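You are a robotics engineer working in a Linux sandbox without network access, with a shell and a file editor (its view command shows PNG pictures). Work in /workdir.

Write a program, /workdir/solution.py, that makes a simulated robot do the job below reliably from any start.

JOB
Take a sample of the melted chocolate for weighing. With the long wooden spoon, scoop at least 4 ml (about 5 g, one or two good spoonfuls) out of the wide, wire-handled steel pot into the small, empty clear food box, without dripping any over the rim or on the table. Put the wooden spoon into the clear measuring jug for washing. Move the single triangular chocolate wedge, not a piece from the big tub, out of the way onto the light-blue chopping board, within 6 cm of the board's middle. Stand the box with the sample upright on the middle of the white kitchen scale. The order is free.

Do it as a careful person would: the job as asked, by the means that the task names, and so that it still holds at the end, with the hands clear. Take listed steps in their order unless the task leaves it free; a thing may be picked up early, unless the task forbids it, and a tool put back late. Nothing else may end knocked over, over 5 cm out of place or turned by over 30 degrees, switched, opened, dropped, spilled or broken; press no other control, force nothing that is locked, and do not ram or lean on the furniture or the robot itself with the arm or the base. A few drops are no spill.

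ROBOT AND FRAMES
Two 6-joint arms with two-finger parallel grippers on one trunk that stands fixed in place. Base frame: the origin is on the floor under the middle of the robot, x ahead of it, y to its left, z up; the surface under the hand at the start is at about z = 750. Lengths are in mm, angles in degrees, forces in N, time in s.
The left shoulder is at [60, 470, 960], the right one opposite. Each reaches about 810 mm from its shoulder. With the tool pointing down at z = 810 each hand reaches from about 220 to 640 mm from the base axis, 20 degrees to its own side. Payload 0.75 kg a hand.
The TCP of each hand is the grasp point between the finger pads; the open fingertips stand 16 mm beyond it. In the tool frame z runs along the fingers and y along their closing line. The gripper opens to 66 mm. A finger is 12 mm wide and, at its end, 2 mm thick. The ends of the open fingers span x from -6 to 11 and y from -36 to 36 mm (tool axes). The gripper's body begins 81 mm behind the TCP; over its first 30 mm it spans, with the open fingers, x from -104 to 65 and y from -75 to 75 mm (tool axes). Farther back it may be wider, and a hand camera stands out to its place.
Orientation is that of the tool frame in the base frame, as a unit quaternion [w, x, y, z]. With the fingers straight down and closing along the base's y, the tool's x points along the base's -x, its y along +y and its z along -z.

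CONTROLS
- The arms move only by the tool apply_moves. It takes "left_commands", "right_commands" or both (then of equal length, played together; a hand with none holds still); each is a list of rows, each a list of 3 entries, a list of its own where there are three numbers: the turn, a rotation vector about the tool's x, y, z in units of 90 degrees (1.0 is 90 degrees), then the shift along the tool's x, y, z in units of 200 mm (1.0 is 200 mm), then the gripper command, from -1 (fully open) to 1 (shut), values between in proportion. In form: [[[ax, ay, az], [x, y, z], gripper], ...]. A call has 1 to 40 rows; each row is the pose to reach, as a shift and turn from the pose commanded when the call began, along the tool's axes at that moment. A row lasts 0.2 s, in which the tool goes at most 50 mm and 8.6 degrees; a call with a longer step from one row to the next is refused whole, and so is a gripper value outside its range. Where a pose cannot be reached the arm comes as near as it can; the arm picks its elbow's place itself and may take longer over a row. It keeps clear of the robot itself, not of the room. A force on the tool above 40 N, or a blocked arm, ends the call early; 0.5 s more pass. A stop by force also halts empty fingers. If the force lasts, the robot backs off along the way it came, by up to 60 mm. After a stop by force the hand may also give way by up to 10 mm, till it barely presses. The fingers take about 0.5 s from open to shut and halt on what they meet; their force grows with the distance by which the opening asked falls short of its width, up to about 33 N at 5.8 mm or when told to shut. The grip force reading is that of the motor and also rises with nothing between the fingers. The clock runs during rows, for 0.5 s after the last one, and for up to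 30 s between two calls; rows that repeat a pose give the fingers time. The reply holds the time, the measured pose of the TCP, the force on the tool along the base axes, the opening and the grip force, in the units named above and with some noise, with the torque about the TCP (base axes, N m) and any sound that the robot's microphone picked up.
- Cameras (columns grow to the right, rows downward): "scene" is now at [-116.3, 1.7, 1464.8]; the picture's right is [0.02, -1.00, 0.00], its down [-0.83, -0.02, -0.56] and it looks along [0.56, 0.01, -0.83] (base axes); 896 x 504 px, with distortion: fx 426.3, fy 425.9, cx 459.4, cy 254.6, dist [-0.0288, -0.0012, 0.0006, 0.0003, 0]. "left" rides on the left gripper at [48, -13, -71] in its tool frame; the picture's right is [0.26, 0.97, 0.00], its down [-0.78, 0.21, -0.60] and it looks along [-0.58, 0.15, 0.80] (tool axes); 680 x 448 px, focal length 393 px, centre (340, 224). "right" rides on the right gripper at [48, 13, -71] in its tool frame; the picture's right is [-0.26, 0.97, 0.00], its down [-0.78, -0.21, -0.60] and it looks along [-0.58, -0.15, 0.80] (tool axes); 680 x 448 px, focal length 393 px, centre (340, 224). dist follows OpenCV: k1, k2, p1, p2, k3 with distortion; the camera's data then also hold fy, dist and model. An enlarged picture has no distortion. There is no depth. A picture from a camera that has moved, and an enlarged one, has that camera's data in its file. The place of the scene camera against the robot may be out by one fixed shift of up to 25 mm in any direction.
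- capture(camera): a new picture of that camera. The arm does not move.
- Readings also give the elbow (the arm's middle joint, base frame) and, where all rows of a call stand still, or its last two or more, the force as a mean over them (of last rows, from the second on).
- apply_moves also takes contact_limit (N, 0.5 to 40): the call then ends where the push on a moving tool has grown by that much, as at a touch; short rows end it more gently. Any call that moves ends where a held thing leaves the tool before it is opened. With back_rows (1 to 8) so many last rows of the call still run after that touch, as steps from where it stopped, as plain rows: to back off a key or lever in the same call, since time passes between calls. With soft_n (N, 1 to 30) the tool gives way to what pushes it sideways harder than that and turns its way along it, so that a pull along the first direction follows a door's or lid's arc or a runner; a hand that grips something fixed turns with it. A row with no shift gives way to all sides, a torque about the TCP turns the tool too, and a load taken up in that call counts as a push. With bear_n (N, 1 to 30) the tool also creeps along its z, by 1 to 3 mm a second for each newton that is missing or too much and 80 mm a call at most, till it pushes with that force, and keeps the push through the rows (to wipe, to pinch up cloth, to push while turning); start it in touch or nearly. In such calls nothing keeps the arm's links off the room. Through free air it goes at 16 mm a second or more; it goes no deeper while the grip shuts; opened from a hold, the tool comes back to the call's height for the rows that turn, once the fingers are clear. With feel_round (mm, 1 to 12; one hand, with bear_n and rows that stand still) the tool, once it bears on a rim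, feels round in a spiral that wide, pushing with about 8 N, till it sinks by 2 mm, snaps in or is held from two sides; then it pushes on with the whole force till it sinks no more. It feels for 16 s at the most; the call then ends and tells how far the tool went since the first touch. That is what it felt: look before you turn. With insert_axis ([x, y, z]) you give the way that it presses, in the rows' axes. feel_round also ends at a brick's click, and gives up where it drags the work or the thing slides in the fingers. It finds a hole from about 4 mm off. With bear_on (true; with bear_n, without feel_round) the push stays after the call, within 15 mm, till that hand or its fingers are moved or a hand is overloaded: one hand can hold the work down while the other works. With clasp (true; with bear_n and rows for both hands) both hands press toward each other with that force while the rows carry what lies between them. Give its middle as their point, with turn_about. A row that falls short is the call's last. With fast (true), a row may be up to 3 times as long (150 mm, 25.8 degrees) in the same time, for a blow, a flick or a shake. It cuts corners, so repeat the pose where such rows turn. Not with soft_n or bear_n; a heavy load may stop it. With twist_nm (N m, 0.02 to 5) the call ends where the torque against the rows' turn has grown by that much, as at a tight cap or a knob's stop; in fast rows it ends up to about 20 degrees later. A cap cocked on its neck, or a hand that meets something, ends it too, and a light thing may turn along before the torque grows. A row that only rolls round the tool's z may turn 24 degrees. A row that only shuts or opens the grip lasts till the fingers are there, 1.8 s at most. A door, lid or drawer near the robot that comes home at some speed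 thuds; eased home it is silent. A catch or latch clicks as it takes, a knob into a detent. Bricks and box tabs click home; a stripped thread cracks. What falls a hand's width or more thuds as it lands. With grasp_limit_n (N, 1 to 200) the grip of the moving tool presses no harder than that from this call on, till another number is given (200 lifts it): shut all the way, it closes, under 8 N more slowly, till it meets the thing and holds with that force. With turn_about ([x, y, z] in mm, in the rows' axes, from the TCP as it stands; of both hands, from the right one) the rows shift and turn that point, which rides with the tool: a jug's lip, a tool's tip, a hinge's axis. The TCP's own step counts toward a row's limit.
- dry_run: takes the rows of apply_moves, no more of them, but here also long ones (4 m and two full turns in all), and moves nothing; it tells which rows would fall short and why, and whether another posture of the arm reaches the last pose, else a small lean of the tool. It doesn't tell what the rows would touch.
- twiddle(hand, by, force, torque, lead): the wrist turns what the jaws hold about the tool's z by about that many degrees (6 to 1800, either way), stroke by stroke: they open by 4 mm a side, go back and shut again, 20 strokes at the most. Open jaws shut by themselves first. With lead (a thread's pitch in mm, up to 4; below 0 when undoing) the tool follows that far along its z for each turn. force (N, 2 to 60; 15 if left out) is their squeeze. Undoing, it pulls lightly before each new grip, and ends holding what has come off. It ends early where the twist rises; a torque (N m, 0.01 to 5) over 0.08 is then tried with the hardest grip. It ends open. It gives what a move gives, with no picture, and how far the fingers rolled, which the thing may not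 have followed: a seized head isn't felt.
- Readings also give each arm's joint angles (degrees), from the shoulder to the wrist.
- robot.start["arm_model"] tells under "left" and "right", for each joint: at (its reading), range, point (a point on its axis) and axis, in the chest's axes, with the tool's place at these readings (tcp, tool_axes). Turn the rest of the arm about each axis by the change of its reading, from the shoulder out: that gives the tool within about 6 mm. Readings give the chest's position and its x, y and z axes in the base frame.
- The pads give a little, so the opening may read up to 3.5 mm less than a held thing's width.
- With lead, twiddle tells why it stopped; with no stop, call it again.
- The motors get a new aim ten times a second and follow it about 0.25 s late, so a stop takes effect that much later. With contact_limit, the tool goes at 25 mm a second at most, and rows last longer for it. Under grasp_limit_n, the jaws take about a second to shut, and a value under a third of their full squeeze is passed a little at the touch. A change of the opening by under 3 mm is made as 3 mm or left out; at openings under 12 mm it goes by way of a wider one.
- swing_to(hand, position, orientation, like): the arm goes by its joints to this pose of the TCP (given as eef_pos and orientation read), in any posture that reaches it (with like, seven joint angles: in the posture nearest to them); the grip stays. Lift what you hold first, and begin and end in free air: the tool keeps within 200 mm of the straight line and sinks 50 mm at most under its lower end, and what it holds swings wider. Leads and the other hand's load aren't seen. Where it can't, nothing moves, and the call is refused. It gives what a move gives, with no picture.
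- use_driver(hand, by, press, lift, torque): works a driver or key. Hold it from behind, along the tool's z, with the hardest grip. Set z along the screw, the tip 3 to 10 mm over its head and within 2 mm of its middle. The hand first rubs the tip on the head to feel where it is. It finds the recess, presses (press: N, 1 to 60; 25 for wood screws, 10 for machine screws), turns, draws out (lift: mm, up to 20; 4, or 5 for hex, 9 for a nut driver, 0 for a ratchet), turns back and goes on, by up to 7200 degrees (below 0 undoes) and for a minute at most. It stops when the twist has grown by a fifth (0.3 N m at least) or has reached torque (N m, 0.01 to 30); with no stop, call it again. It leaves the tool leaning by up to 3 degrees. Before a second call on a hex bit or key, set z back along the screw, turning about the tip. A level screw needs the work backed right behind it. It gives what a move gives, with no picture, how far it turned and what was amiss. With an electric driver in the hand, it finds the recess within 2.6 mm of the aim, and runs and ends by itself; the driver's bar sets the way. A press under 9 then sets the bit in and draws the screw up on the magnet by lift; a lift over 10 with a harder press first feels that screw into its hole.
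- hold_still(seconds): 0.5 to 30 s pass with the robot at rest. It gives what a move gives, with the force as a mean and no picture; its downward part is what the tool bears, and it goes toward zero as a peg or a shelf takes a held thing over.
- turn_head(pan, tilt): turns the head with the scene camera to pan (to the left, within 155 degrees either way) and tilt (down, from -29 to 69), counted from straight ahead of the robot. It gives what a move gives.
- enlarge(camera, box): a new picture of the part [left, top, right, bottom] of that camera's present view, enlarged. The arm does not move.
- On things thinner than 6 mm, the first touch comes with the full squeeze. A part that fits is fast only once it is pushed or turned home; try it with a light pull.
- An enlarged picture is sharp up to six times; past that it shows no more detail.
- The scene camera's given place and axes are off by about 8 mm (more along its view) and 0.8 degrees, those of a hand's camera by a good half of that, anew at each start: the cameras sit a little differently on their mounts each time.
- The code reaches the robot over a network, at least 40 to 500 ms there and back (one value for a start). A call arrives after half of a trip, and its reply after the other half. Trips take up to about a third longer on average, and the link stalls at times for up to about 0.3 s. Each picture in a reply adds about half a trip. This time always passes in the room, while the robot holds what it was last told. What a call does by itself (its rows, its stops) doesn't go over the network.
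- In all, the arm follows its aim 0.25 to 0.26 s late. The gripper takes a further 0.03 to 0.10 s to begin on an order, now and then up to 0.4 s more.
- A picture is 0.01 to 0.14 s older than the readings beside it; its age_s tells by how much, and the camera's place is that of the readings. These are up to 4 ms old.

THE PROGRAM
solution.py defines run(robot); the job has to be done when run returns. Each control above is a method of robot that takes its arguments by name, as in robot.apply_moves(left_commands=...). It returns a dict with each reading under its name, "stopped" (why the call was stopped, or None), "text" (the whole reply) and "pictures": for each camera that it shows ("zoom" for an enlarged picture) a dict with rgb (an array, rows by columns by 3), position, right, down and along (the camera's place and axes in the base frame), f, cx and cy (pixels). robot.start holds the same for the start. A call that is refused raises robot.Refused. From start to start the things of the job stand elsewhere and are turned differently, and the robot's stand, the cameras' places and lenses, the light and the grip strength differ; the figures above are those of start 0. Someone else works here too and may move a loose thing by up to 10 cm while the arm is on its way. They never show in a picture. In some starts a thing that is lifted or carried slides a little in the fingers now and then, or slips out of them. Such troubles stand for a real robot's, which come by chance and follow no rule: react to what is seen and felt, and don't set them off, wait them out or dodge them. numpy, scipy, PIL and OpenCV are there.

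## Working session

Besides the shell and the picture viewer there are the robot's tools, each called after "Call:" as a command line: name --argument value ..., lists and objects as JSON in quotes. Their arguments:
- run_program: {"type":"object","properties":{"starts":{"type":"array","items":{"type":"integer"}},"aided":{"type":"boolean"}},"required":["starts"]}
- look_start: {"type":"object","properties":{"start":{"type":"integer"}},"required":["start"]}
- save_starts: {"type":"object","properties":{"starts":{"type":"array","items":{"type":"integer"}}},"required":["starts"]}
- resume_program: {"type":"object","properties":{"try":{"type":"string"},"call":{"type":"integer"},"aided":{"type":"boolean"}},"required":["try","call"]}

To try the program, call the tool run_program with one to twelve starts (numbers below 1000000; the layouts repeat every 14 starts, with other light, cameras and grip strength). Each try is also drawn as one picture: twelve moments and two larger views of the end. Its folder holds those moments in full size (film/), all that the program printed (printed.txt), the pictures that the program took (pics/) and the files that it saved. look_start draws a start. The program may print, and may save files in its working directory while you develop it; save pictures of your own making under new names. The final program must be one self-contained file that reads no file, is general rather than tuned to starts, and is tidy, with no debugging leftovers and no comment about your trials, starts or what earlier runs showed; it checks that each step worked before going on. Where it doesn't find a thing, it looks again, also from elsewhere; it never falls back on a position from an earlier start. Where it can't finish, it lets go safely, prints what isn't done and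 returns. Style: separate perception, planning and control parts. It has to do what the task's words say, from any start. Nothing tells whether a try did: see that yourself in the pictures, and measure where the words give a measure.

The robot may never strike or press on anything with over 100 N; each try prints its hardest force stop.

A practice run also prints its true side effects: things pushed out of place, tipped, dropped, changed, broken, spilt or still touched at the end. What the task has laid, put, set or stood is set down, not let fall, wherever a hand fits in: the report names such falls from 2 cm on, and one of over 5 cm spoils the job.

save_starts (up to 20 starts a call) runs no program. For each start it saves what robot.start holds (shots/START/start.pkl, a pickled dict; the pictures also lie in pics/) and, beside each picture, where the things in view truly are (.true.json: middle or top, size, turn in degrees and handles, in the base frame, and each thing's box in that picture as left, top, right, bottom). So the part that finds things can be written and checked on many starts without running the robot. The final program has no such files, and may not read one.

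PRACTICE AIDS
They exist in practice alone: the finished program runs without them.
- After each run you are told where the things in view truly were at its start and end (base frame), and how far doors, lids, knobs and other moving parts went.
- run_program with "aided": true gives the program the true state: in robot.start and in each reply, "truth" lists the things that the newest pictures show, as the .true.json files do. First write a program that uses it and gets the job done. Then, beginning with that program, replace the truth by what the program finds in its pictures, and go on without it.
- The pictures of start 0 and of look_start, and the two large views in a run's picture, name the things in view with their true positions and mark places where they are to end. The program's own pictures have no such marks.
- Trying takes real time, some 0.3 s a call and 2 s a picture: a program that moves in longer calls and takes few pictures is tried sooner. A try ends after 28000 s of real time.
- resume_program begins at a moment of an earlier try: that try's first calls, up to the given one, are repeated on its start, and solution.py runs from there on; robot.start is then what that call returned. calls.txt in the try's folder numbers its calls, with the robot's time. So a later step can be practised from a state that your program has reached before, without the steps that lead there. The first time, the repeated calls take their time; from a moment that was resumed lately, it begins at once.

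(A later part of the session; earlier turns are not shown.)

```bash
cd /workdir; cat src/c_plan.py
```

```text
# ----------------------------------------------------------------------------------------------
# Planning: the arm's linkage, room around it, and the ways of the hand and the spoon
# ----------------------------------------------------------------------------------------------

UPPER_ARM, FOREARM, HAND, FINGERTIP, FULLY_OPEN = np.array([60.0, 0.0, 300.0]), 300.0, 199.7, 16.0, 66.0
WRIST_TO_TOOL = np.array([[0.0, 0.0, 1.0], [0.0, 1.0, 0.0], [-1.0, 0.0, 0.0]])
JOINTS_LOW = np.array([-175.0, -104.0, 2.0, -175.0, 8.0, -175.0])
JOINTS_HIGH = np.array([175.0, 70.0, 178.0, 175.0, 121.0, 175.0])
STAND_FRONT, STAND_TOP = 188.0, 835.0

HAND_BALLS = np.array(
    [(x, y, -96, 17) for x in (-21, 0, 21) for y in (-59, -30, 0, 30, 59)]
    + [(x, y, -96, 17) for x in (-55, -87) for y in (-12, 12)]
    + [(-80, 0, -128, 28), (48, 0, -88, 24), (0, 0, -135, 45), (0, 0, -190, 40)], float)
SPOON_BALLS = np.array(
    [(x, 0, SPOON_AXIS, 7) for x in range(-143, 70, 14)]
    + [(x, y, 8, 8) for x in (88, 107, 126) for y in (-13, 13)] + [(141, 0, 8, 8)], float)
LOAD_BALLS = {SPOON: SPOON_BALLS,
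              WEDGE: np.array([(x, y, 8, 8) for x, y in WEDGE_CORNERS], float),
              BOX: np.array([(x, y, 8, 8) for x in (-68, -23, 23, 68) for y in (-33, 33)], float)}


def stack(poses):
    return Pose(np.array([pose.at for pose in poses]), np.array([pose.axes for pose in poses]))


def through(poses, step, swing=4.0):
    """Poses along straight lines through the given ones, without the first."""
    out = []
    for first, last in zip(poses, poses[1:]):
        distance, angle = first.gap(last)
        count = int(np.ceil(max(distance / step, angle / swing, 1)))
        out += [first.toward(last, k / count) for k in range(1, count + 1)]
    return out


def carried(balls, pose):
    centres = pose.place(balls[:, :3])
    return np.concatenate([centres, np.broadcast_to(balls[:, 3:], centres.shape[:-1] + (1,))], -1)


class Linkage:
    """One arm with its elbow up and its wrist bent down. All methods take stacks.

    offsets is how far the joints truly stand from their readings, shift how far the shoulder from its place.
    """

    def __init__(self, side, offsets=0.0, shift=0.0):
        self.sign = 1.0 if side == "right" else -1.0
        self.offsets = offsets
        self.shoulder = np.array([60.0, -470.0 * self.sign, 960.0]) + shift
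        self.span = np.linalg.norm(UPPER_ARM) + FOREARM

    def bearing(self, point):
        return heading(point - self.shoulder)

    def links(self, joints):
        """Elbow, wrist and tool."""
        swing, lift, bend, twist, tilt, roll = np.moveaxis(joints + self.offsets, -1, 0)
        elbow = self.shoulder + attitude(self.sign * swing, lift) @ UPPER_ARM
        forearm = attitude(self.sign * swing, lift + bend - 90, self.sign * twist)
        wrist = elbow + FOREARM * forearm[..., 0]
        axes = forearm @ turn(1, tilt) @ turn(0, self.sign * roll) @ WRIST_TO_TOOL
        return elbow, wrist, Pose(wrist + HAND * axes[..., 2], axes)

    def tool(self, joints):
        return self.links(joints)[2]

    def joints(self, tool):
        x, y, z = np.moveaxis(tool.at - HAND * tool.axes[..., 2] - self.shoulder, -1, 0)
        swing, out, upper = np.degrees(np.arctan2(y, x)), np.hypot(x, y), np.linalg.norm(UPPER_ARM)
        far = np.hypot(out, z)
        rise = np.arctan2(z, out) + np.arccos(np.clip((upper ** 2 + far ** 2 - FOREARM ** 2) / (2 * upper * far), -1, 1))
        lift = np.degrees(np.arctan2(UPPER_ARM[2], UPPER_ARM[0]) - rise)
        dip = np.degrees(np.arctan2(upper * np.sin(rise) - z, out - upper * np.cos(rise)))
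        hand = np.swapaxes(attitude(swing, dip), -1, -2) @ tool.axes @ WRIST_TO_TOOL.T
        twist = np.degrees(np.arctan2(hand[..., 1, 0], -hand[..., 2, 0]))
        tilt = np.degrees(np.arccos(np.clip(hand[..., 0, 0], -1, 1)))
        roll = np.degrees(np.arctan2(hand[..., 0, 1], hand[..., 0, 2]))
        joints = [self.sign * swing, lift, dip + 90 - lift, self.sign * twist, tilt, self.sign * roll]
        return np.stack(joints, -1) - self.offsets

    def leeway(self, tools):
        """The least margin along a path, to the joints' ends in degrees or to full stretch in half mm."""
        joints = self.joints(tools)
        if len(joints) > 1 and np.abs(np.diff(joints, axis=0)).max() > 100:
            return -50.0
        stretch = self.span - np.linalg.norm(tools.at - HAND * tools.axes[..., 2] - self.shoulder, axis=-1).max()
        return float(min((joints - JOINTS_LOW).min(), (JOINTS_HIGH - joints).min(), stretch / 2))

    def balls(self, joints):
        """Balls (x, y, z, radius) that enclose the arm and the hand without its fingers."""
        elbow, wrist, tool = self.links(joints)
        parts = np.linspace(0, 1, 9)[:, None]
        arm = np.concatenate([self.shoulder + parts * (elbow - self.shoulder)[..., None, :],
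                              elbow[..., None, :] + parts * (wrist - elbow)[..., None, :]], -2)[..., 3:, :]
        arm = np.concatenate([arm, np.full(arm.shape[:-1] + (1,), 40.0)], -1)
        return np.concatenate([arm, carried(HAND_BALLS, tool)], -2)


def finger_balls(width):
    return np.array([(0, side * (width / 2 + out), z, radius) for side in (-1, 1)
                     for out, z, radius in ((2, 9, 7), (4, -6, 9), (7, -24, 12), (11, -45, 16), (13, -68, 18))], float)


def clearance(balls, things):
    """The least gap between the balls and the things (a pose for each shape) or the robot's stand."""
    balls = balls.reshape(-1, 4)

    def gap(beside, above):
        outside = np.hypot(np.maximum(beside, 0), np.maximum(above, 0))
        return (outside + np.minimum(np.maximum(beside, above), 0) - balls[:, 3]).min()

    gaps = [gap(balls[:, 0] - STAND_FRONT, balls[:, 2] - STAND_TOP)]
    for thing, pose in things.items():
        local = pose.inverse().place(balls[:, :3])
        for middle, length, width, radius, height in thing.solids:
            over = np.abs(local[:, :2] - [middle, 0]) - [length / 2 - radius, width / 2 - radius]
            beside = np.linalg.norm(np.maximum(over, 0), axis=1) + np.minimum(over.max(1), 0) - radius
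            gaps.append(gap(beside, local[:, 2] - height))
    return float(min(gaps))


def without(things, *left_out):
    return {thing: pose for thing, pose in things.items() if thing not in left_out}


def strain(linkage, tools, things, width, load=None):
    """How near a path of the tool comes to the arm's limits and to things: 0 is at ease, inf won't do.

    load is the balls of what is held, in the tool's frame.
    """
    tools = stack(tools)
    leeway = linkage.leeway(tools)
    if leeway < 2:
        return np.inf
    body = linkage.balls(linkage.joints(tools))
    small = finger_balls(width) if load is None else np.vstack([finger_balls(width), load])
    room = min(clearance(body, things), clearance(carried(small, tools), things) + 8,
               (body[..., 2] - body[..., 3]).min() - TABLE)
    return np.inf if room < 2 else (max(0.0, 16 - leeway) ** 2 + max(0.0, 26 - room) ** 2) / 10


def easiest(options, cost, what):
    """The option of least cost."""
    options = list(options)
    costs = [cost(option) for option in options]
    if not np.isfinite(min(costs, default=np.inf)):
        raise Trouble(f"no free way to {what}")
    return options[int(np.argmin(costs))]


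def joint_way(linkage, first, last):
    """Tool poses from one pose to another with all joints turning evenly."""
    ends = linkage.joints(stack([first, last]))
    tools = linkage.tool(np.linspace(ends[0], ends[1], 25))
    poses = [Pose(at, axes) for at, axes in zip(tools.at, tools.axes)]
    lengths = np.array([a.gap(b) for a, b in zip(poses, poses[1:])]).max(0) * 24
    tools = linkage.tool(np.linspace(ends[0], ends[1], 2 + int(max(lengths[0] / 28, lengths[1] / 5))))
    return [Pose(at, axes) for at, axes in zip(tools.at[1:], tools.axes[1:])]


def free_way(linkage, first, last, things, width, load=None):
    """A way through free air: up as far as is needed, across, and down."""
    def way(height):
        over = [pose.moved(UP * max(0.0, height - pose.at[2])) for pose in (first, last)]
        return (through([first, over[0]], 20), joint_way(linkage, *over), through([over[1], last], 20))

    def cost(height):
        rising, across, sinking = way(height)
        if min(linkage.leeway(stack(rising)), linkage.leeway(stack(sinking))) < 0:
            return np.inf
        return strain(linkage, across, things, width, load) + (height - lowest) / 20

    lowest = min(first.at[2], last.at[2])
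    return sum(way(easiest(lowest + np.arange(0, 200, 20.0), cost, "move the hand")), [])


def pinch(point, yaw, lean=0.0, side_lean=0.0):
    """The tool with its fingertips at the point, closing across the yaw and leaning along it."""
    axes = attitude(yaw, 0.0, side_lean) @ turn(1, -lean) @ FINGERS_DOWN
    return Pose(np.asarray(point, float) - FINGERTIP * axes[:, 2], axes)


def backed(tool, distance):
    """The tool drawn back along its fingers."""
    return tool.moved(-distance * tool.axes[:, 2])


@dataclass(frozen=True, eq=False)
class Grasp:
    """A way to hold a thing: the tool in the thing's frame, and how much less it is liked than the best."""
    tool: Pose
    opening: float
    widths: tuple
    grounded: bool
    dislike: float


def wedge_grasps():
    """Grips on a corner and the side across from it; the fingers lean so that they cannot miss the corner."""
    grasps = []
    for k, dislike in ((2, 0), (1, 3)):
        corner, first, last = np.roll(WEDGE_CORNERS, -k, axis=0)
        along = unit(last - first)
        middle = (corner + first + along * ((corner - first) @ along)) / 2
        for way in (along, -along):
            grasps += [Grasp(pinch((*(middle + way * 8 * np.tan(np.radians(lean))), 6), heading(way), lean),
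                             FULLY_OPEN, (25, 60), False, dislike + abs(abs(lean) - 28) / 4 + (lean < 0))
                       for lean in (-28, -18, 18, 28)]
    return grasps


def box_grasps():
    walls = [((0, side * 42), 0, 0) for side in (-1, 1)] + [((side * 78, 0), 90, 6) for side in (-1, 1)]
    return [Grasp(pinch((*spot, BOX_RIM - 30), yaw + flip, lean), 40, (1.1, 12), False, dislike + lean / 10)
            for spot, yaw, dislike in walls for flip in (0, 180) for lean in (0, 12)]


def spoon_grasp(back, lean, side_lean, dislike, flip=0):
    """A grip on the spoon's handle, that far back from its tip."""
    point = (SPOON_TIP - back, SPOON_AXIS * np.tan(np.radians(side_lean)) * (-1 if flip else 1), 0)
    return Grasp(pinch(point, flip, lean, side_lean), 44, (7, 15), True, dislike + side_lean ** 2 / 40)


def scooping_grasps():
    """The less the fingers lean, the deeper the handle lies between them."""
    return [spoon_grasp(back, lean, side, abs(back - 192) / 10 + lean ** 2 / 50)
            for back in (176, 192, 208, 224) for lean in (0, 8, 16) for side in range(-15, 11, 5)]


def shifting_grasps():
    return [spoon_grasp(back, lean, side, abs(back - 130) / 50 + abs(lean) / 10 + flip / 60, flip)
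            for back in (100, 130, 240, 260, 280) for lean in (-15, 0, 15) for side in (-10, 0, 10) for flip in (0, 180)]


def grasp_strain(linkage, grasp, pose, things):
    tool = pose @ grasp.tool
    way = [backed(tool, distance) for distance in (90, 50, 25, 0)] + [tool.moved(UP * 45)]
    return grasp.dislike + strain(linkage, way, things, grasp.opening)


def spoon_shift(linkage, spoon, things):
    """For a spoon that lies hemmed in: a grip to shift it by, and a place near by with room to take it."""
    def place_cost(place):
        way = stack(through([spoon, place], 15.0, 6.0))
        if clearance(carried(SPOON_BALLS, way), things) < min(4.0, clearance(carried(SPOON_BALLS, spoon), things)):
            return np.inf
        return grasp_strain(linkage, usual, place, things) + spoon.gap(place)[0] / 15 + spoon.gap(place)[1] / 8

    def cost(option):
        grasp, place = option
        return costs[place] + sum(grasp_strain(linkage, grasp, pose, things) for pose in (spoon, place))

    usual = spoon_grasp(192, 8, 0, 0)
    places = [spoon @ standing(ahead, aside, yaw, 0.0)
              for ahead in (-30, 0, 30) for aside in range(-90, 91, 15) for yaw in (-24, -12, 0, 12, 24)]
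    costs = {place: place_cost(place) for place in places}
    grasps = sorted(shifting_grasps(), key=lambda grasp: grasp_strain(linkage, grasp, spoon, things))[:10]
    return easiest([(grasp, place) for grasp in grasps for place in sorted(places, key=costs.get)[:8]], cost, "free the spoon")


def spoon_by(spot, point, yaw, pitch=0.0, roll=0.0):
    """The spoon with the spot of its axis (x in its frame) at the point."""
    axes = attitude(yaw, pitch, roll)
    return Pose(np.asarray(point, float) - axes @ [spot, 0.0, SPOON_AXIS], axes)


def tip_way(vessel, yaw, stations):
    """Spoon poses at a vessel from stations: the tip's lead over the middle, its height, the pitch."""
    return [spoon_by(SPOON_TIP, vessel.at + attitude(yaw) @ [lead, 0, height], yaw, pitch)
            for lead, height, pitch in stations]


FULL_PITCH, EMPTY_PITCH = 1.0, 8.0  # the bowl stays the lowest part, so nothing runs down the handle
ABOVE_POT = (36, 120, EMPTY_PITCH)
DIP = ((33, 92, 20), (30, 72, 36), (30, 42, 36), (31, 10, 36))
SCOOP = ((37, 12, 31), (42, 22, 26), (44, 35, 19), (42, 47, 13), (42, 60, 7), (42, 74, 3))
OVER_POT = (42, 92, FULL_PITCH)
POUR = ((FULL_PITCH, 0), (8, 28), (15, 55), (22, 80))
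INTO_JUG = ((40, JUG_RIM + 34, EMPTY_PITCH), (25, JUG_RIM + 28, 30), (5, JUG_RIM + 20, 66),
            (10, JUG_RIM - 55, 66), (24, 12, 66))


def spoon_strain(linkage, in_hand, poses, things, vessel):
    """The strain of a way of the spoon at a vessel, which the spoon but not the hand may come close to."""
    tools = [pose @ in_hand.inverse() for pose in poses]
    return (strain(linkage, tools, things, 12.0)
            + strain(linkage, tools, without(things, vessel), 12.0, carried(SPOON_BALLS, in_hand)))


def scoop_options(linkage, in_hand, things):
    """The cost of scooping at each of some yaws."""
    pot = things[POT]
    bearing = linkage.bearing(pot.at)
    return {bearing + turned: abs(turned + 10) / 10 + spoon_strain(
        linkage, in_hand, tip_way(pot, bearing + turned, (ABOVE_POT, *DIP, *SCOOP, OVER_POT)), things, POT)
        for turned in range(-40, 41, 10)}


def best_scooping_grasp(linkage, spoon, things):
    """The grip that is easiest to take and to scoop with, or None if the spoon lies hemmed in."""
    costs = {grasp: grasp_strain(linkage, grasp, spoon, things) for grasp in scooping_grasps()}
    best, least = None, 45.0
    for grasp in sorted(costs, key=costs.get):
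        if costs[grasp] < min(least, 30):
            cost = costs[grasp] + min(scoop_options(linkage, grasp.tool.inverse(), things).values())
            if cost < least:
                best, least = grasp, cost
    return best


def pour_way(box, yaw, side):
    """Spoon poses from level over the box to tipped to one side."""
    over = box.at + attitude(yaw) @ [0, 11 * side, BOX_RIM + 36]
    return [spoon_by(SPOON_BOWL + 12, over, yaw, pitch, side * roll) for pitch, roll in POUR]


def level_way(first, last, step=14.0):
    """Spoon poses that bring its bowl straight from one place to another, keeping it level."""
    def by_bowl(pose):
        return Pose(pose.point(SPOON_BOWL, 0, SPOON_AXIS), pose.axes)

    offset = Pose(-np.array([SPOON_BOWL, 0, SPOON_AXIS]), np.eye(3))
    return [pose @ offset for pose in through([by_bowl(first), by_bowl(last)], step, 3.0)]


def level_transit(linkage, in_hand, first, last, things):
    """Spoon poses that lead across to the last one, as high up as is needed."""
    def way(rise):
        height = max(pose.point(SPOON_BOWL, 0, 0)[2] for pose in (first, last)) + rise
        return [pose.moved(UP * max(0.0, height - pose.point(SPOON_BOWL, 0, 0)[2])) for pose in (first, last)]

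    def cost(rise):
        return spoon_strain(linkage, in_hand, level_way(*way(rise), 25.0), things, None) + abs(rise) / 4

    return way(easiest(range(0, 140, 20), cost, "carry the spoon")) + [last]


def camera_aimed(side, place, target, roll):
    """The tool pose that puts a hand's camera at the place, looking at the target."""
    sign = 1 if side == "right" else -1
    mount = np.array([[-0.26 * sign, 0.97, 0], [-0.78, -0.21 * sign, -0.6], [-0.58, -0.15 * sign, 0.8]]).T
    mount = Pose(np.array([48.0, 13.0 * sign, -71.0]), Rotation.from_matrix(mount).as_matrix())
    along = unit(target - place)
    right = unit(np.cross(along, UP))
    return Pose(place, np.stack([right, np.cross(along, right), along], 1) @ turn(2, roll)) @ mount.inverse()


def outlook(linkage, side, place, target, things):
    """The easiest tool pose from which a hand's camera looks at the target."""
    return easiest([camera_aimed(side, place, target, roll) for roll in range(-180, 180, 15)],
                   lambda tool: strain(linkage, [tool], things, FULLY_OPEN) + tool.axes[2, 2], "look from there")
```

```bash
cd /workdir; cat src/d_control.py
```

```text
# ----------------------------------------------------------------------------------------------
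# Control: the arms and the cameras
# ----------------------------------------------------------------------------------------------

# How far the soft joints rest from their aim after turning up and after turning down.
JOINT_LAG = np.array([[-0.25, -0.05, -0.28, -0.37, -0.35, -0.22], [0.25, 1.75, 0.85, 0.28, 0.28, 0.27]])


class Belief:
    """Where a hand and what it holds truly are in the scene camera's frame.

    A Kalman filter over the joints' offsets, the shift of the arm, and the shift and turn of the held thing in the hand.
    """

    UNKNOWN = np.array([1.2, 0.8, 0.8, 2.5, 2.5, 3.0, 12, 12, 3, 0, 0, 0, 0, 0, 0])
    DRIFT = np.array([0.1, 0.1, 0.15, 0.5, 0.5, 0.5, 1, 1, 0.7, 0.5, 0.1, 0.3, 0.5, 0.6, 0.2])
    NEW_HOLD = np.array([0, 0, 0, 0.5, 0.5, 0.5, 4, 4, 2, 6, 1, 3, 10, 5, 1.5])
    SLIP = np.array([0, 0, 0, 0, 0, 0, 0, 0, 0, 10, 0.5, 4, 6, 12, 1.5])

    def __init__(self, side):
        self.side = side
        self.state = np.zeros(15)
        self.cover = np.diag(self.UNKNOWN ** 2)
        self.first_hold = LEVEL

    def linkage(self, state=None):
        state = self.state if state is None else state
        return Linkage(self.side, state[:6], state[6:9])

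    def in_hand(self, state=None):
        state = self.state if state is None else state
        return swivel(10.0 * UP, state[9:]) @ self.first_hold

    def loosen(self, spread):
        self.cover = self.cover + np.diag(spread ** 2)

    def take_hold(self, in_hand):
        self.first_hold = in_hand
        self.state[9:] = self.cover[9:] = self.cover[:, 9:] = 0
        self.loosen(self.NEW_HOLD)

    def observe(self, joints, miss, noise):
        """Takes in an observation; miss(tool, in_hand) tells by how much a belief misses it."""
        def missed(state):
            return np.atleast_1d(miss(self.linkage(state).tool(joints), self.in_hand(state)))

        self.loosen(self.DRIFT)
        state = self.state
        for k in range(4):
            base = missed(state)
            slope = np.stack([missed(state + step) - base for step in 0.01 * np.eye(15)], 1) / 0.01
            doubt = np.linalg.inv(slope @ self.cover @ slope.T + np.diag(np.square(noise)))
            if k == 0 and base @ doubt @ base > 14 + 1.5 * len(base):
                self.loosen(self.SLIP)
                continue
            gain = self.cover @ slope.T @ doubt
            state = self.state - gain @ (base - slope @ (state - self.state))
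        self.state, self.cover = state, self.cover - gain @ slope @ self.cover


class Arm:
    """Moves one hand to poses in the scene camera's frame, making up for the joints' lag."""

    def __init__(self, robot, side):
        self.robot, self.side = robot, side
        self.nominal, self.belief = Linkage(side), Belief(side)
        self.read(robot.start)
        self.aim = self.reading
        self.aim_known = True
        self.lag = JOINT_LAG.copy()
        self.opening = FULLY_OPEN
        self.held = None
        self.grasp = None

    def read(self, reply):
        w, x, y, z = reply[self.side + "_orientation"]
        self.reading = Pose(np.array(reply[self.side + "_eef_pos"], float), Rotation.from_quat([x, y, z, w]).as_matrix())
        self.joints = self.nominal.joints(self.reading)
        self.width = float(reply[self.side + "_gripper_width"])

    @property
    def linkage(self):
        return self.belief.linkage()

    @property
    def tool(self):
        return self.linkage.tool(self.joints)

    @property
    def in_hand(self):
        return self.belief.in_hand()

    @property
    def load(self):
        """The balls of the held thing in the tool's frame."""
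        return carried(LOAD_BALLS[self.held], self.in_hand) if self.held else None

    def observe(self, miss, noise):
        self.belief.observe(self.joints, miss, noise)

    def balls(self):
        """The balls of the arm and the hand where they are now."""
        return np.vstack([self.linkage.balls(self.joints), carried(finger_balls(self.width), self.tool)])

    def send(self, aims, **options):
        grip = 1 - 2 * self.opening / FULLY_OPEN
        steps = [self.aim.inverse() @ aim for aim in aims]
        rows = [[(to_rotvec(step.axes) / 90).tolist(), (step.at / 200).tolist(), float(grip)] for step in steps]
        reply = self.robot.apply_moves(**{self.side + "_commands": rows}, **options)
        self.read(reply)
        self.aim = aims[-1]
        if reply["stopped"] or "out of reach" in reply["text"]:
            self.forget_aim()
            raise Trouble(f"the {self.side} arm was stopped: {reply['stopped'] or 'out of reach'}")
        return reply

    def forget_aim(self):
        self.aim = self.nominal.tool(self.joints - self.lag.mean(0))
        self.aim_known = False

    def follow(self, tools):
        """Goes through the tool poses, a row for each."""
        wanted = self.linkage.joints(stack(tools))
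        for first in range(0, len(wanted), 30):
            self.follow_joints(wanted[first:first + 30])
        if self.tool.gap(tools[-1])[0] > 30:
            self.forget_aim()
            raise Trouble(f"the {self.side} arm did not get to its place")

    def follow_joints(self, wanted):
        lag = self.joints - self.nominal.joints(self.aim)
        before, way, aims = self.joints, np.zeros(6), [self.aim]
        for joints in wanted:
            step = joints - before
            lag = lag + np.clip(np.abs(step) / 0.15, 0, 1) * (np.where(step > 0, *self.lag) - lag)
            way = np.where(np.abs(step) > 0.15, np.sign(step), way)
            before = joints
            aims += through([aims[-1], self.nominal.tool(joints - lag)], 48.0, 8.3)
        for first in range(1, len(aims), 40):
            self.send(aims[first:first + 40])
        missed = np.clip(self.joints - before, -1.5, 1.5)
        self.lag += missed * (0.3 * (way != 0) + 0.3 * np.array([way > 0, way < 0]))

    def reach(self, tool, step=20.0, within=2.5):
        """Goes straight to the pose and corrects what is left."""
        for _ in range(3):
            self.follow(through([self.tool, tool], step))
            if self.tool.gap(tool)[0] < within:
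                break

    def renew_aim(self):
        """Gives the arm a known aim again; only in free air."""
        if not self.aim_known:
            x, y, z, w = Rotation.from_matrix(self.aim.axes).as_quat()
            self.read(self.robot.swing_to(hand=self.side, position=self.aim.at.tolist(), orientation=[w, x, y, z],
                                          like=np.insert(self.joints, 2, 0.0).tolist()))
            self.aim_known = True

    def travel(self, tool, things):
        self.follow(free_way(self.linkage, self.tool, tool, things, self.width, self.load))
        self.renew_aim()

    def wait(self, seconds):
        self.send([self.aim] * min(40, max(1, int(seconds / 0.2))))

    def set_opening(self, opening):
        if abs(opening - self.opening) > 1 or opening == 0:
            self.opening = opening
            self.wait(0.8)

    def touch_down(self, farthest):
        """Creeps along the fingers until they, or what they hold, bear lightly on something."""
        start = self.reading
        for _ in range(2 + int(farthest / 5)):
            before = self.reading
            self.send([self.aim] * 6, bear_n=3)
            self.forget_aim()
            if (self.reading.at - before.at) @ before.axes[:, 2] < 1.5:
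                return
            if start.gap(self.reading)[0] > farthest:
                break
        raise Trouble(f"the {self.side} hand found nothing to bear on")

    def ease_off(self):
        """Takes the weight off the fingertips without lifting them."""
        self.send([self.aim.moved(UP * 6.0)])
        self.forget_aim()

    def holds(self):
        return self.held is not None and self.grasp.widths[0] <= self.width <= self.grasp.widths[1]

    def check_hold(self):
        if not self.holds():
            raise Trouble(f"the {self.held.name} is not in the {self.side} hand")


def corners(centre, reach, height):
    """The corners of a block that stands on the table."""
    return np.array([(centre[0] + x * reach[0], centre[1] + y * reach[1], TABLE + z)
                     for x in (-1, 1) for y in (-1, 1) for z in (0, height)])


class Eyes:
    """Takes the pictures, and puts their cameras into the scene camera's frame."""

    def __init__(self, robot, arms):
        self.robot, self.arms = robot, arms
        self.fix = self.side_fix = LEVEL
        self.whole = self.side = None

    def face_table(self):
        self.robot.turn_head(pan=0.0, tilt=55.0)
        self.whole = View(self.robot.capture(camera="scene")["pictures"]["scene"], self.fix)

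    def level_camera(self, parts):
        """Takes the error out of the scene camera's height, by how large the scale looks."""
        for centre, reach in parts:
            sighting = search(self.area(centre, np.add(reach, 30)), SCALE, centre, reach, {}, slack=12.0)
            if sighting.score >= SCALE.least_score:
                lift = UP * (TABLE - sighting.pose.at[2])
                self.fix = self.fix.moved(lift)
                self.whole.camera = self.whole.camera.moved(lift)
                return

    def enlarged(self, camera, whole, points):
        """An enlarged picture that shows all the points, given a whole view of that camera."""
        pixels = whole.project(np.asarray(points, float))
        limit = np.array(whole.rgb.shape[1::-1]) - 1
        low = np.clip(pixels.min(0), 0, limit - 60)
        high = np.clip(pixels.max(0), low + 60, limit)
        return self.robot.enlarge(camera=camera, box=[int(value) for value in (*low, *high)])["pictures"]["zoom"]

    def close_up(self, points):
        view = View(self.enlarged("scene", self.whole, points), self.fix)
        for arm in self.arms:
            view.hide(arm.balls(), 4.0)
        return view

    def area(self, centre, reach, height=90.0):
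        return self.close_up(corners(centre, reach, height))

    def from_hand(self, arm):
        view = View(self.robot.capture(camera=arm.side)["pictures"][arm.side], arm.tool @ arm.reading.inverse())
        view.hide(carried(finger_balls(arm.width), arm.tool), 1.0)
        return view

    def from_hand_among(self, arm, things, spread=(14, 14, 6), blur=14.0):
        """A picture of a hand's camera, whose place is corrected by the things in it, and that correction."""
        view = self.from_hand(arm)
        error = camera_error(view, arm.tool.at, all_edges(things), (*spread, 3, 3, 3), blur)[0] if things else LEVEL
        view.camera = error @ view.camera
        return view, error

    def set_up_side(self, things, nearest):
        """Finds out where the left hand's camera looks from, by the things and most exactly by one of them."""
        arm = self.arms[0]
        self.side, error = self.from_hand_among(arm, things)
        self.side_fix = error @ arm.tool @ arm.reading.inverse()
        pieces = placed(nearest.edges, things[nearest])
        view = self.from_side(pieces.reshape(-1, 3))
        error, score = camera_error(view, things[nearest].at, pieces, (2, 2, 2, 0.2, 0.2, 0.2), 14.0)
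        self.side_fix = error @ self.side_fix
        if score < 0.7 * nearest.least_score:
            raise Trouble(f"the {nearest.name} is not to be seen from the side")

    def from_side(self, points):
        view = View(self.enlarged("left", self.side, points), self.side_fix)
        view.hide(carried(finger_balls(self.arms[0].width), self.side_fix @ self.arms[0].reading), 0.0)
        view.hide(self.arms[1].balls(), 0.0)
        return view
```

```bash
cd /workdir; cat src/e_job.py
```

```text
# ----------------------------------------------------------------------------------------------
# The job
# ----------------------------------------------------------------------------------------------

TABLE_PARTS = (((450, 200), (260, 220)), ((430, -200), (260, 240)))
SIDE_POST = np.array([215.0, 275.0, 965.0])
VESSELS = (POT, BOX, JUG)
PAN_MIDDLE = 18.0
SMALL_SLIDES = ((7, 5, 5, 5, 5, 2), (12, 6, 6, 6, 16, 3))
LARGE_SLIDES = ((25, 12, 12, 8, 35, 5), (12, 8, 8, 25, 12, 4))
GOOD_SPOONFUL, ENOUGH_PUDDLE = 1300.0, 1150.0  # square mm; melted chocolate lies about 4 mm deep


class Scene:
    """Keeps track of where the things stand."""

    def __init__(self, robot):
        self.left, self.right = self.arms = Arm(robot, "left"), Arm(robot, "right")
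        self.eyes = Eyes(robot, self.arms)
        self.things = {}
        self.last_seen = {}
        self.side_post = None

    def note(self, thing, pose):
        self.things[thing] = pose
        self.last_seen[thing] = pose.at

    def park(self, arm):
        """Takes a hand out of the scene camera's sight."""
        place = Pose(arm.linkage.shoulder + [240, -10 * arm.linkage.sign, 120], FINGERS_DOWN)
        if arm.tool.gap(place)[0] > 40:
            arm.travel(place, self.things)

    def is_watching(self):
        return self.side_post is not None and max(self.left.reading.gap(self.side_post)) < 1.0

    def watch_from_side(self):
        """Posts the left hand where its camera sees the pot and the box from the side."""
        if not self.is_watching():
            arm, target = self.left, (self.place(POT).at + self.place(BOX).at) / 2 + 105 * UP
            arm.set_opening(FULLY_OPEN)
            arm.travel(outlook(arm.linkage, arm.side, SIDE_POST, target, self.things), self.things)
            self.check_still([POT, BOX])
            self.eyes.set_up_side(without(self.things, WEDGE), POT)
            self.side_post = arm.reading

    def table_views(self):
        return [(self.eyes.area(centre, np.add(reach, 30)), centre, reach) for centre, reach in TABLE_PARTS]

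    def spot(self, thing, views):
        """Notes the thing's place if one of the views (each with the middle and reach to search) shows it."""
        best = max((search(view, thing, centre, reach, self.things) for view, centre, reach in views),
                   key=lambda sighting: sighting.score)
        if best.score >= thing.least_score:
            self.note(thing, best.pose)
        return best.score >= thing.least_score

    def survey(self):
        """Looks over the whole table."""
        for arm in self.arms:
            if not arm.held and not (arm is self.left and self.is_watching()):
                self.park(arm)
        if not self.things:
            self.eyes.face_table()
            self.eyes.level_camera(TABLE_PARTS)
        views = self.table_views()
        for thing in (SCALE, BOARD, BOX, POT, JUG, SPOON, WEDGE):
            if thing not in (self.left.held, self.right.held):
                self.spot(thing, views)

    def outlooks(self, thing):
        """Views in which to look for a thing: near its last place, over the table, and from above with each hand."""
        if thing in self.last_seen:
            centre = self.last_seen[thing]
            yield [(self.eyes.area(centre, [STRAY + 0.7 * thing.radius] * 2), centre, (STRAY, STRAY))]
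        for arm in self.arms:
            if not arm.held:
                self.park(arm)
        yield self.table_views()
        for arm, (centre, reach) in zip(self.arms, TABLE_PARTS):
            if not arm.held:
                target = np.array([*centre, TABLE])
                place = target + [-60, -110 * arm.linkage.sign, 380]
                arm.set_opening(FULLY_OPEN)
                arm.travel(outlook(arm.linkage, arm.side, place, target, self.things), self.things)
                view, _ = self.eyes.from_hand_among(arm, without(self.things, thing))
                self.park(arm)
                yield [(view, centre, reach)]

    def find(self, thing):
        if not any(self.spot(thing, views) for views in self.outlooks(thing)):
            raise Trouble(f"the {thing.name} is not to be seen")
        return self.things[thing]

    def place(self, thing):
        return self.things.get(thing) or self.find(thing)

    def check_still(self, things, view=None, within=5.0):
        """Makes sure that none of the things has been moved, as far as they show."""
        things = [thing for thing in things if thing in self.things]
        view = view or self.eyes.close_up(
            np.vstack([corners(self.things[thing].at, [90 + 0.6 * thing.radius] * 2, 80) for thing in things]))
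        for arm in self.arms:
            if arm.held:
                view.hide(carried(arm.load, arm.tool), 8.0)
        for thing in things:
            old, new = self.things[thing], track(view, thing, self.things, within)
            if new is not old and (new is not None or within < 10):
                self.note(thing, new or old)
                raise Trouble(f"the {thing.name} has been moved")

    def align(self, arm, thing, grasp, spread, blur):
        """Finds the hand's true place against the thing, with the hand's camera, and returns its view."""
        view, error = self.eyes.from_hand_among(arm, self.things, spread, blur)
        pose = self.things[thing]
        rest, score = camera_error(view, pose.at, placed(thing.edges, pose), (2, 2, 1, 0.2, 0.2, 1), 8.0)
        view.camera, error = rest @ view.camera, rest @ error
        if score < 0.55 * thing.least_score:
            raise Trouble(f"the {thing.name} is not under the hand")
        spot = Pose((pose @ grasp.tool).at, pose.axes)
        from_tool = (error @ arm.tool).inverse() @ spot
        arm.observe(lambda tool, _: spot.miss(tool @ from_tool), (1.2, 1.2, 6, 1.2, 1.2, 1.2))
        return view


class Handler:
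    """Takes things up and sets them down with one arm."""

    def __init__(self, scene, arm):
        self.scene, self.arm, self.things = scene, arm, scene.things
        self.taken_from = None

    def approach(self, thing, grasp):
        """Brings the open hand just short of its grip, in stages, looking at each."""
        arm, scene, tool = self.arm, self.scene, self.things[thing] @ grasp.tool
        near = [other for other, pose in self.things.items()
                if other is thing or other in VESSELS and np.linalg.norm(pose.at - tool.at) < 280]
        distances = (165, 85) if thing is SPOON else (95,)
        arm.set_opening(FULLY_OPEN)
        arm.travel(backed(tool, distances[0]).moved(20 * tool.axes[:, 0]), self.things)
        for distance in distances:
            first = distance == distances[0]
            if not first:
                arm.set_opening(grasp.opening)
                arm.reach(backed(tool, distance), 12.0, 8.0)
            scene.check_still(near)
            view = scene.align(arm, thing, grasp, (14, 14, 4) if first else (6, 6, 3), 14.0)
            if thing is SPOON:
                scene.check_still([JUG], view, 20.0)
        arm.reach(backed(tool, 48), 10.0, 5.0)
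        scene.align(arm, thing, grasp, (5, 5, 3), 10.0)
        arm.set_opening(grasp.opening)

    def take(self, thing, grasp):
        self.approach(thing, grasp)
        arm, tool = self.arm, self.things[thing] @ grasp.tool
        arm.reach(backed(tool, 30), 8.0, 2.5)
        if grasp.grounded:
            arm.reach(backed(tool, 7 + abs(tool.axes[2, 1]) * grasp.opening / 2), 6.0, 5.0)
            for opening in (24, 16):
                arm.set_opening(opening)
                arm.touch_down(25)
                arm.ease_off()
            arm.observe(lambda hand, _: hand.at[2] - tool.at[2] - 1.0, [1.0])
        else:
            arm.reach(tool, 6.0, 4.0)
        arm.set_opening(0)
        arm.held, arm.grasp = thing, grasp
        arm.belief.take_hold(grasp.tool.moved(UP * (arm.tool.at[2] - tool.at[2])).inverse())
        self.taken_from = self.things.pop(thing)
        arm.check_hold()

    def set_down(self, target):
        arm, tool = self.arm, target @ self.arm.in_hand.inverse()
        arm.reach(tool.moved(UP * 12), 8.0, 3.0)
        arm.check_hold()
        arm.reach(tool.moved(-UP), 4.0, 8.0)
        self.scene.note(arm.held, target)
        arm.held = None
        arm.set_opening(arm.grasp.opening)
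        arm.reach(backed(arm.tool, 70), 12.0, 10.0)

    def put(self, target, support=None):
        """Carries the held thing, just high enough, to its place on the support."""
        arm, height = self.arm, max(self.taken_from.at[2], target.at[2]) + 22
        arm.reach(arm.tool.moved(UP * max(0.0, height - (arm.tool @ arm.in_hand).at[2])), 8.0, 8.0)
        arm.check_hold()
        over = target.moved(UP * (height - target.at[2]))
        arm.travel(over @ arm.in_hand.inverse(), without(self.things, support, SCALE))
        arm.check_hold()
        if support:
            self.scene.check_still([support])
        self.set_down(target)

    def get_clear(self):
        """After a trouble: notes a lost thing, and draws the hand or the spoon back from what is near."""
        arm = self.arm
        if arm.held:
            arm.wait(0.6)
        if arm.held and not arm.holds():
            self.scene.last_seen[arm.held] = (arm.tool @ arm.in_hand).at
            arm.held = None
        if arm.held is SPOON:
            tip = (arm.tool @ arm.in_hand).point(SPOON_TIP, 0, 0)
            in_jug = JUG in self.things and np.linalg.norm((tip - self.things[JUG].at)[:2]) < 90
            rise = TABLE + (JUG_RIM if in_jug else BOX_RIM) + 40 - tip[2]
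            if rise > 0:
                arm.reach(arm.tool.moved(UP * rise), 10.0, 15.0)
        elif not arm.held and arm.tool.at[2] < 880:
            arm.set_opening(max(arm.opening, arm.grasp.opening if arm.grasp else 0))
            arm.reach(backed(arm.tool, 70), 10.0, 15.0)

    def put_back(self):
        if self.arm.held:
            self.put(self.taken_from)

    def let_go(self):
        """Sets the held thing down where it is."""
        if self.arm.held:
            pose = self.arm.tool @ self.arm.in_hand
            self.set_down(standing(*pose.at[:2], pose.yaw, floor_under(pose.at, self.things)))


class Porter(Handler):
    """The left arm's work: the wedge and the box."""

    def wedge_is_placed(self):
        if self.arm.held:
            return False
        self.scene.park(self.arm)
        board, wedge = self.scene.find(BOARD), self.scene.find(WEDGE)
        return wedge.at[2] == TABLE + BOARD_TOP and np.linalg.norm((wedge.at - board.at)[:2]) < 42

    def move_wedge(self):
        arm, board = self.arm, self.scene.place(BOARD).at
        start = self.taken_from if arm.held else self.things[WEDGE]
        others = without(self.things, WEDGE, SCALE, BOARD)
        spot = board + 12 * unit((arm.linkage.shoulder - board) * [1, 1, 0])
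        places = [standing(*spot[:2], yaw, TABLE + BOARD_TOP) for yaw in range(0, 360, 15)]

        def place_cost(place, tool):
            return (strain(arm.linkage, [place @ tool, backed(place @ tool, 70)], others, FULLY_OPEN)
                    + abs(wrap(place.yaw - start.yaw)) / 45)

        if not arm.held:
            self.take(WEDGE, easiest(wedge_grasps(), lambda grasp: grasp_strain(arm.linkage, grasp, start, others)
                                     + min(place_cost(place, grasp.tool) for place in places), "take the wedge"))
        self.put(easiest(places, lambda place: place_cost(place, arm.in_hand.inverse()), "the board"), BOARD)

    def box_is_placed(self):
        if self.arm.held:
            return False
        self.scene.park(self.arm)
        scale, box = self.scene.find(SCALE), self.scene.find(BOX)
        return np.linalg.norm(box.at - scale.point(PAN_MIDDLE, 0, SCALE_TOP)) < 16

    def weigh_box(self):
        arm, scale = self.arm, self.things[SCALE]
        start = self.taken_from if arm.held else self.things[BOX]
        place = scale @ standing(PAN_MIDDLE, 0, 180 * round(wrap(start.yaw - scale.yaw) / 180), SCALE_TOP)
        others = without(self.things, BOX, SCALE)
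        if not arm.held:
            self.take(BOX, easiest(box_grasps(), lambda grasp: sum(
                grasp_strain(arm.linkage, grasp, pose, others) for pose in (start, place)), "take the box"))
        self.put(place, SCALE)


class Sampler(Handler):
    """The right arm's work: the spoon."""

    def __init__(self, scene, arm):
        super().__init__(scene, arm)
        self.dipped = False
        self.puddle = 0.0
        self.lean_bearing = None

    def spoon(self):
        return self.arm.tool @ self.arm.in_hand

    def guide(self, poses, step):
        """Leads the held spoon through the poses."""
        way = sum((level_way(first, last, step) for first, last in zip([self.spoon()] + poses, poses)), [])
        self.arm.follow([pose @ self.arm.in_hand.inverse() for pose in way])
        self.arm.check_hold()

    def transit(self, last):
        return level_transit(self.arm.linkage, self.arm.in_hand, self.spoon(), last, self.things)

    def look_at_spoon(self, *vessels):
        """Finds the held spoon from above and from the side, checks the vessels' places, and returns the view from above."""
        arm, eyes, spoon = self.arm, self.scene.eyes, self.spoon()
        ends = spoon.place([[SPOON_TIP, 0, 0], [-SPOON_TIP, 0, 0]])
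        around = [corners(self.things[vessel].at, [vessel.solids[0][1] / 2 + 25] * 2, 60) for vessel in vessels]
        for margin, spreads in ((45, SMALL_SLIDES), (130, SMALL_SLIDES + LARGE_SLIDES)):
            points = np.vstack([ends + side * margin for side in np.vstack([np.eye(3), -np.eye(3)])])
            above = eyes.close_up(np.vstack([points, *around]))
            views = [view for view in (above, eyes.from_side(points)) if view.shows(placed(SPOON.edges, spoon)).mean() > 0.35]
            sightings = held_spoon(views, spoon, arm.tool, spreads) if views else []
            scores = [sighting.score for sighting in sightings]
            if scores and min(scores) > 0.8 and max(scores) > 0.95:
                break
        else:
            raise Trouble("the spoon is not to be seen in the hand")
        gauges = sum((spoon_gauges(view, sighting.pose) for view, sighting in zip(views, sightings)), [])
        arm.observe(lambda tool, in_hand: [gauge(tool @ in_hand) for gauge, _ in gauges], [noise for _, noise in gauges])
        self.scene.check_still(vessels, above)
        return above

    def take_spoon(self):
        arm = self.arm
        self.dipped, self.lean_bearing = False, None
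        for _ in range(3):
            self.scene.park(arm)
            spoon, others = self.scene.find(SPOON), without(self.things, SPOON)
            grasp = best_scooping_grasp(arm.linkage, spoon, others)
            if grasp:
                break
            grasp, place = spoon_shift(arm.linkage, spoon, others)
            self.take(SPOON, grasp)
            arm.reach(arm.tool.moved(UP * 10), 4.0, 8.0)
            self.set_down(place)
        else:
            raise Trouble("no free way to take the spoon")
        self.take(SPOON, grasp)
        arm.reach(arm.tool.moved(UP * 165), 12.0, 8.0)
        arm.renew_aim()
        arm.check_hold()

    def go_over_pot(self):
        """Brings the spoon level over the pot and returns the yaw for scooping."""
        costs = scoop_options(self.arm.linkage, self.arm.in_hand, self.things)
        yaw = easiest(costs, costs.get, "the pot")
        self.guide(self.transit(tip_way(self.things[POT], yaw, [ABOVE_POT])[0])[:-1], 18.0)
        return yaw

    def scoop(self):
        pot, yaw = self.things[POT], self.go_over_pot()
        self.look_at_spoon(POT, JUG)
        self.guide(tip_way(pot, yaw, DIP[:2]), 12.0)
        self.look_at_spoon(POT)
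        self.guide(tip_way(pot, yaw, DIP[1:]), 7.0)
        if self.spoon().point(SPOON_TIP, 0, SPOON_AXIS)[2] > TABLE + DIP[-1][1] + 2.5:
            self.guide(tip_way(pot, yaw, DIP[-1:]), 7.0)
        self.guide(tip_way(pot, yaw, SCOOP), 5.0)
        self.dipped = True
        self.look_at_spoon(POT)
        self.guide(tip_way(pot, yaw, SCOOP[-1:]), 5.0)
        self.arm.wait(4.0)
        self.guide(tip_way(pot, yaw, [OVER_POT]), 6.0)

    def spoonful(self):
        return spoonful_area(self.look_at_spoon(POT, BOX), self.spoon()) if self.dipped else 0

    def fill_spoon(self):
        load = self.spoonful()
        for _ in range(2):
            if load < GOOD_SPOONFUL:
                self.scoop()
                load = self.spoonful()
        if load < GOOD_SPOONFUL / 3:
            raise Trouble("the spoon comes up empty")

    def pour(self):
        arm, box = self.arm, self.things[BOX]
        bearing = arm.linkage.bearing(box.at)
        yaw, side = easiest([(bearing + turned, side) for turned in range(-40, 41, 10) for side in (-1, 1)],
                            lambda way: spoon_strain(arm.linkage, arm.in_hand, pour_way(box, *way), self.things, BOX)
                            + abs(way[0] - bearing) / 10, "the box")
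        way = pour_way(box, yaw, side)
        self.guide(self.transit(way[0]), 12.0)
        self.look_at_spoon(BOX)
        self.dipped = False
        self.guide(way, 8.0)
        arm.wait(5.0)
        self.guide(way[-2::-1], 8.0)
        self.look_at_spoon(BOX, POT)

    def has_sample(self):
        return self.puddle >= ENOUGH_PUDDLE

    def add_spoonful(self):
        for vessel in VESSELS:
            self.scene.place(vessel)
        self.scene.watch_from_side()
        if not self.arm.held:
            self.take_spoon()
            self.scene.watch_from_side()
        self.fill_spoon()
        self.pour()
        self.go_over_pot()
        box = self.things[BOX]
        self.puddle = puddle_area(self.scene.eyes.area(box.at, (100, 100), BOX_RIM), box)

    def spoon_is_in_jug(self):
        if self.arm.held or self.lean_bearing is None:
            return False
        self.scene.park(self.arm)
        jug = self.things[JUG]
        view = self.scene.eyes.close_up(np.vstack([corners(jug.at, (70, 70), 0), corners(jug.at, (140, 140), 270)[1::2]]))
        return leaning_spoon_score(view, jug, self.lean_bearing) > 0.75

    def spoon_to_jug(self):
        arm = self.arm
        if not arm.held:
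            self.take_spoon()
        self.scene.place(JUG)
        self.scene.watch_from_side()
        self.scene.check_still([JUG])
        jug, start = self.things[JUG], self.spoon()

        def way(yaw):
            into = tip_way(jug, yaw, INTO_JUG)
            high = start.moved(UP * (into[0].at[2] - start.at[2]))
            return [high] + level_way(high, into[0], 40.0) + into

        yaw = easiest(np.arange(-180, 180, 10.0), lambda yaw: abs(wrap(yaw - start.yaw)) / 100
                      + spoon_strain(arm.linkage, arm.in_hand, way(yaw), self.things, JUG), "the jug")
        poses = way(yaw)
        self.guide(poses[:-4], 18.0)
        self.look_at_spoon(JUG)
        self.guide(poses[-4:-2], 12.0)
        self.look_at_spoon(JUG)
        self.lean_bearing = yaw + 180
        self.guide(poses[-3:], 9.0)
        arm.held = None
        arm.set_opening(36)
        arm.reach(backed(arm.tool, 60), 10.0, 10.0)
        arm.reach(arm.tool.moved(UP * 60), 15.0, 10.0)


class Job:
    """Runs the steps, each until it is seen to be done."""

    def __init__(self, robot):
        self.troubles = (Trouble, robot.Refused)
        self.scene = Scene(robot)
        self.porter, self.sampler = Porter(self.scene, self.scene.left), Sampler(self.scene, self.scene.right)

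    def attempt(self, action):
        """The action's result, or False after a trouble, from which it recovers."""
        try:
            return action()
        except self.troubles as trouble:
            print(f"Trouble: {trouble}")
            self.recover()
            return False

    def recover(self):
        for action in (self.porter.get_clear, self.sampler.get_clear, self.scene.survey):
            try:
                action()
            except self.troubles as trouble:
                print(f"Trouble: {trouble}")

    def achieve(self, is_done, act, tries):
        def step(last):
            if is_done():
                return True
            if not last:
                act()
            return False

        return any(self.attempt(lambda: step(count == tries)) for count in range(tries + 1))

    def free_hand(self, handler):
        for action in (handler.put_back, handler.let_go, lambda: self.scene.park(handler.arm)):
            self.attempt(action)

    def run(self):
        """Returns what is not done."""
        porter, sampler = self.porter, self.sampler
        self.attempt(self.scene.survey)
        for thing in (SCALE, BOARD, *VESSELS):
            self.attempt(lambda: self.scene.place(thing))
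        self.achieve(porter.wedge_is_placed, porter.move_wedge, 5)
        self.free_hand(porter)
        done = {"4 ml of chocolate in the box": self.achieve(sampler.has_sample, sampler.add_spoonful, 6),
                "the spoon in the jug": self.achieve(sampler.spoon_is_in_jug, sampler.spoon_to_jug, 5)}
        self.free_hand(sampler)
        for goal, is_done, act in (("the wedge on the board", porter.wedge_is_placed, porter.move_wedge),
                                   ("the box on the scale", porter.box_is_placed, porter.weigh_box)):
            done[goal] = self.achieve(is_done, act, 5)
            self.free_hand(porter)
        return [goal for goal in done if not done[goal]]


def run(robot):
    undone = Job(robot).run()
    print("Not done: " + ", ".join(undone) if undone else "The job is done.")
```

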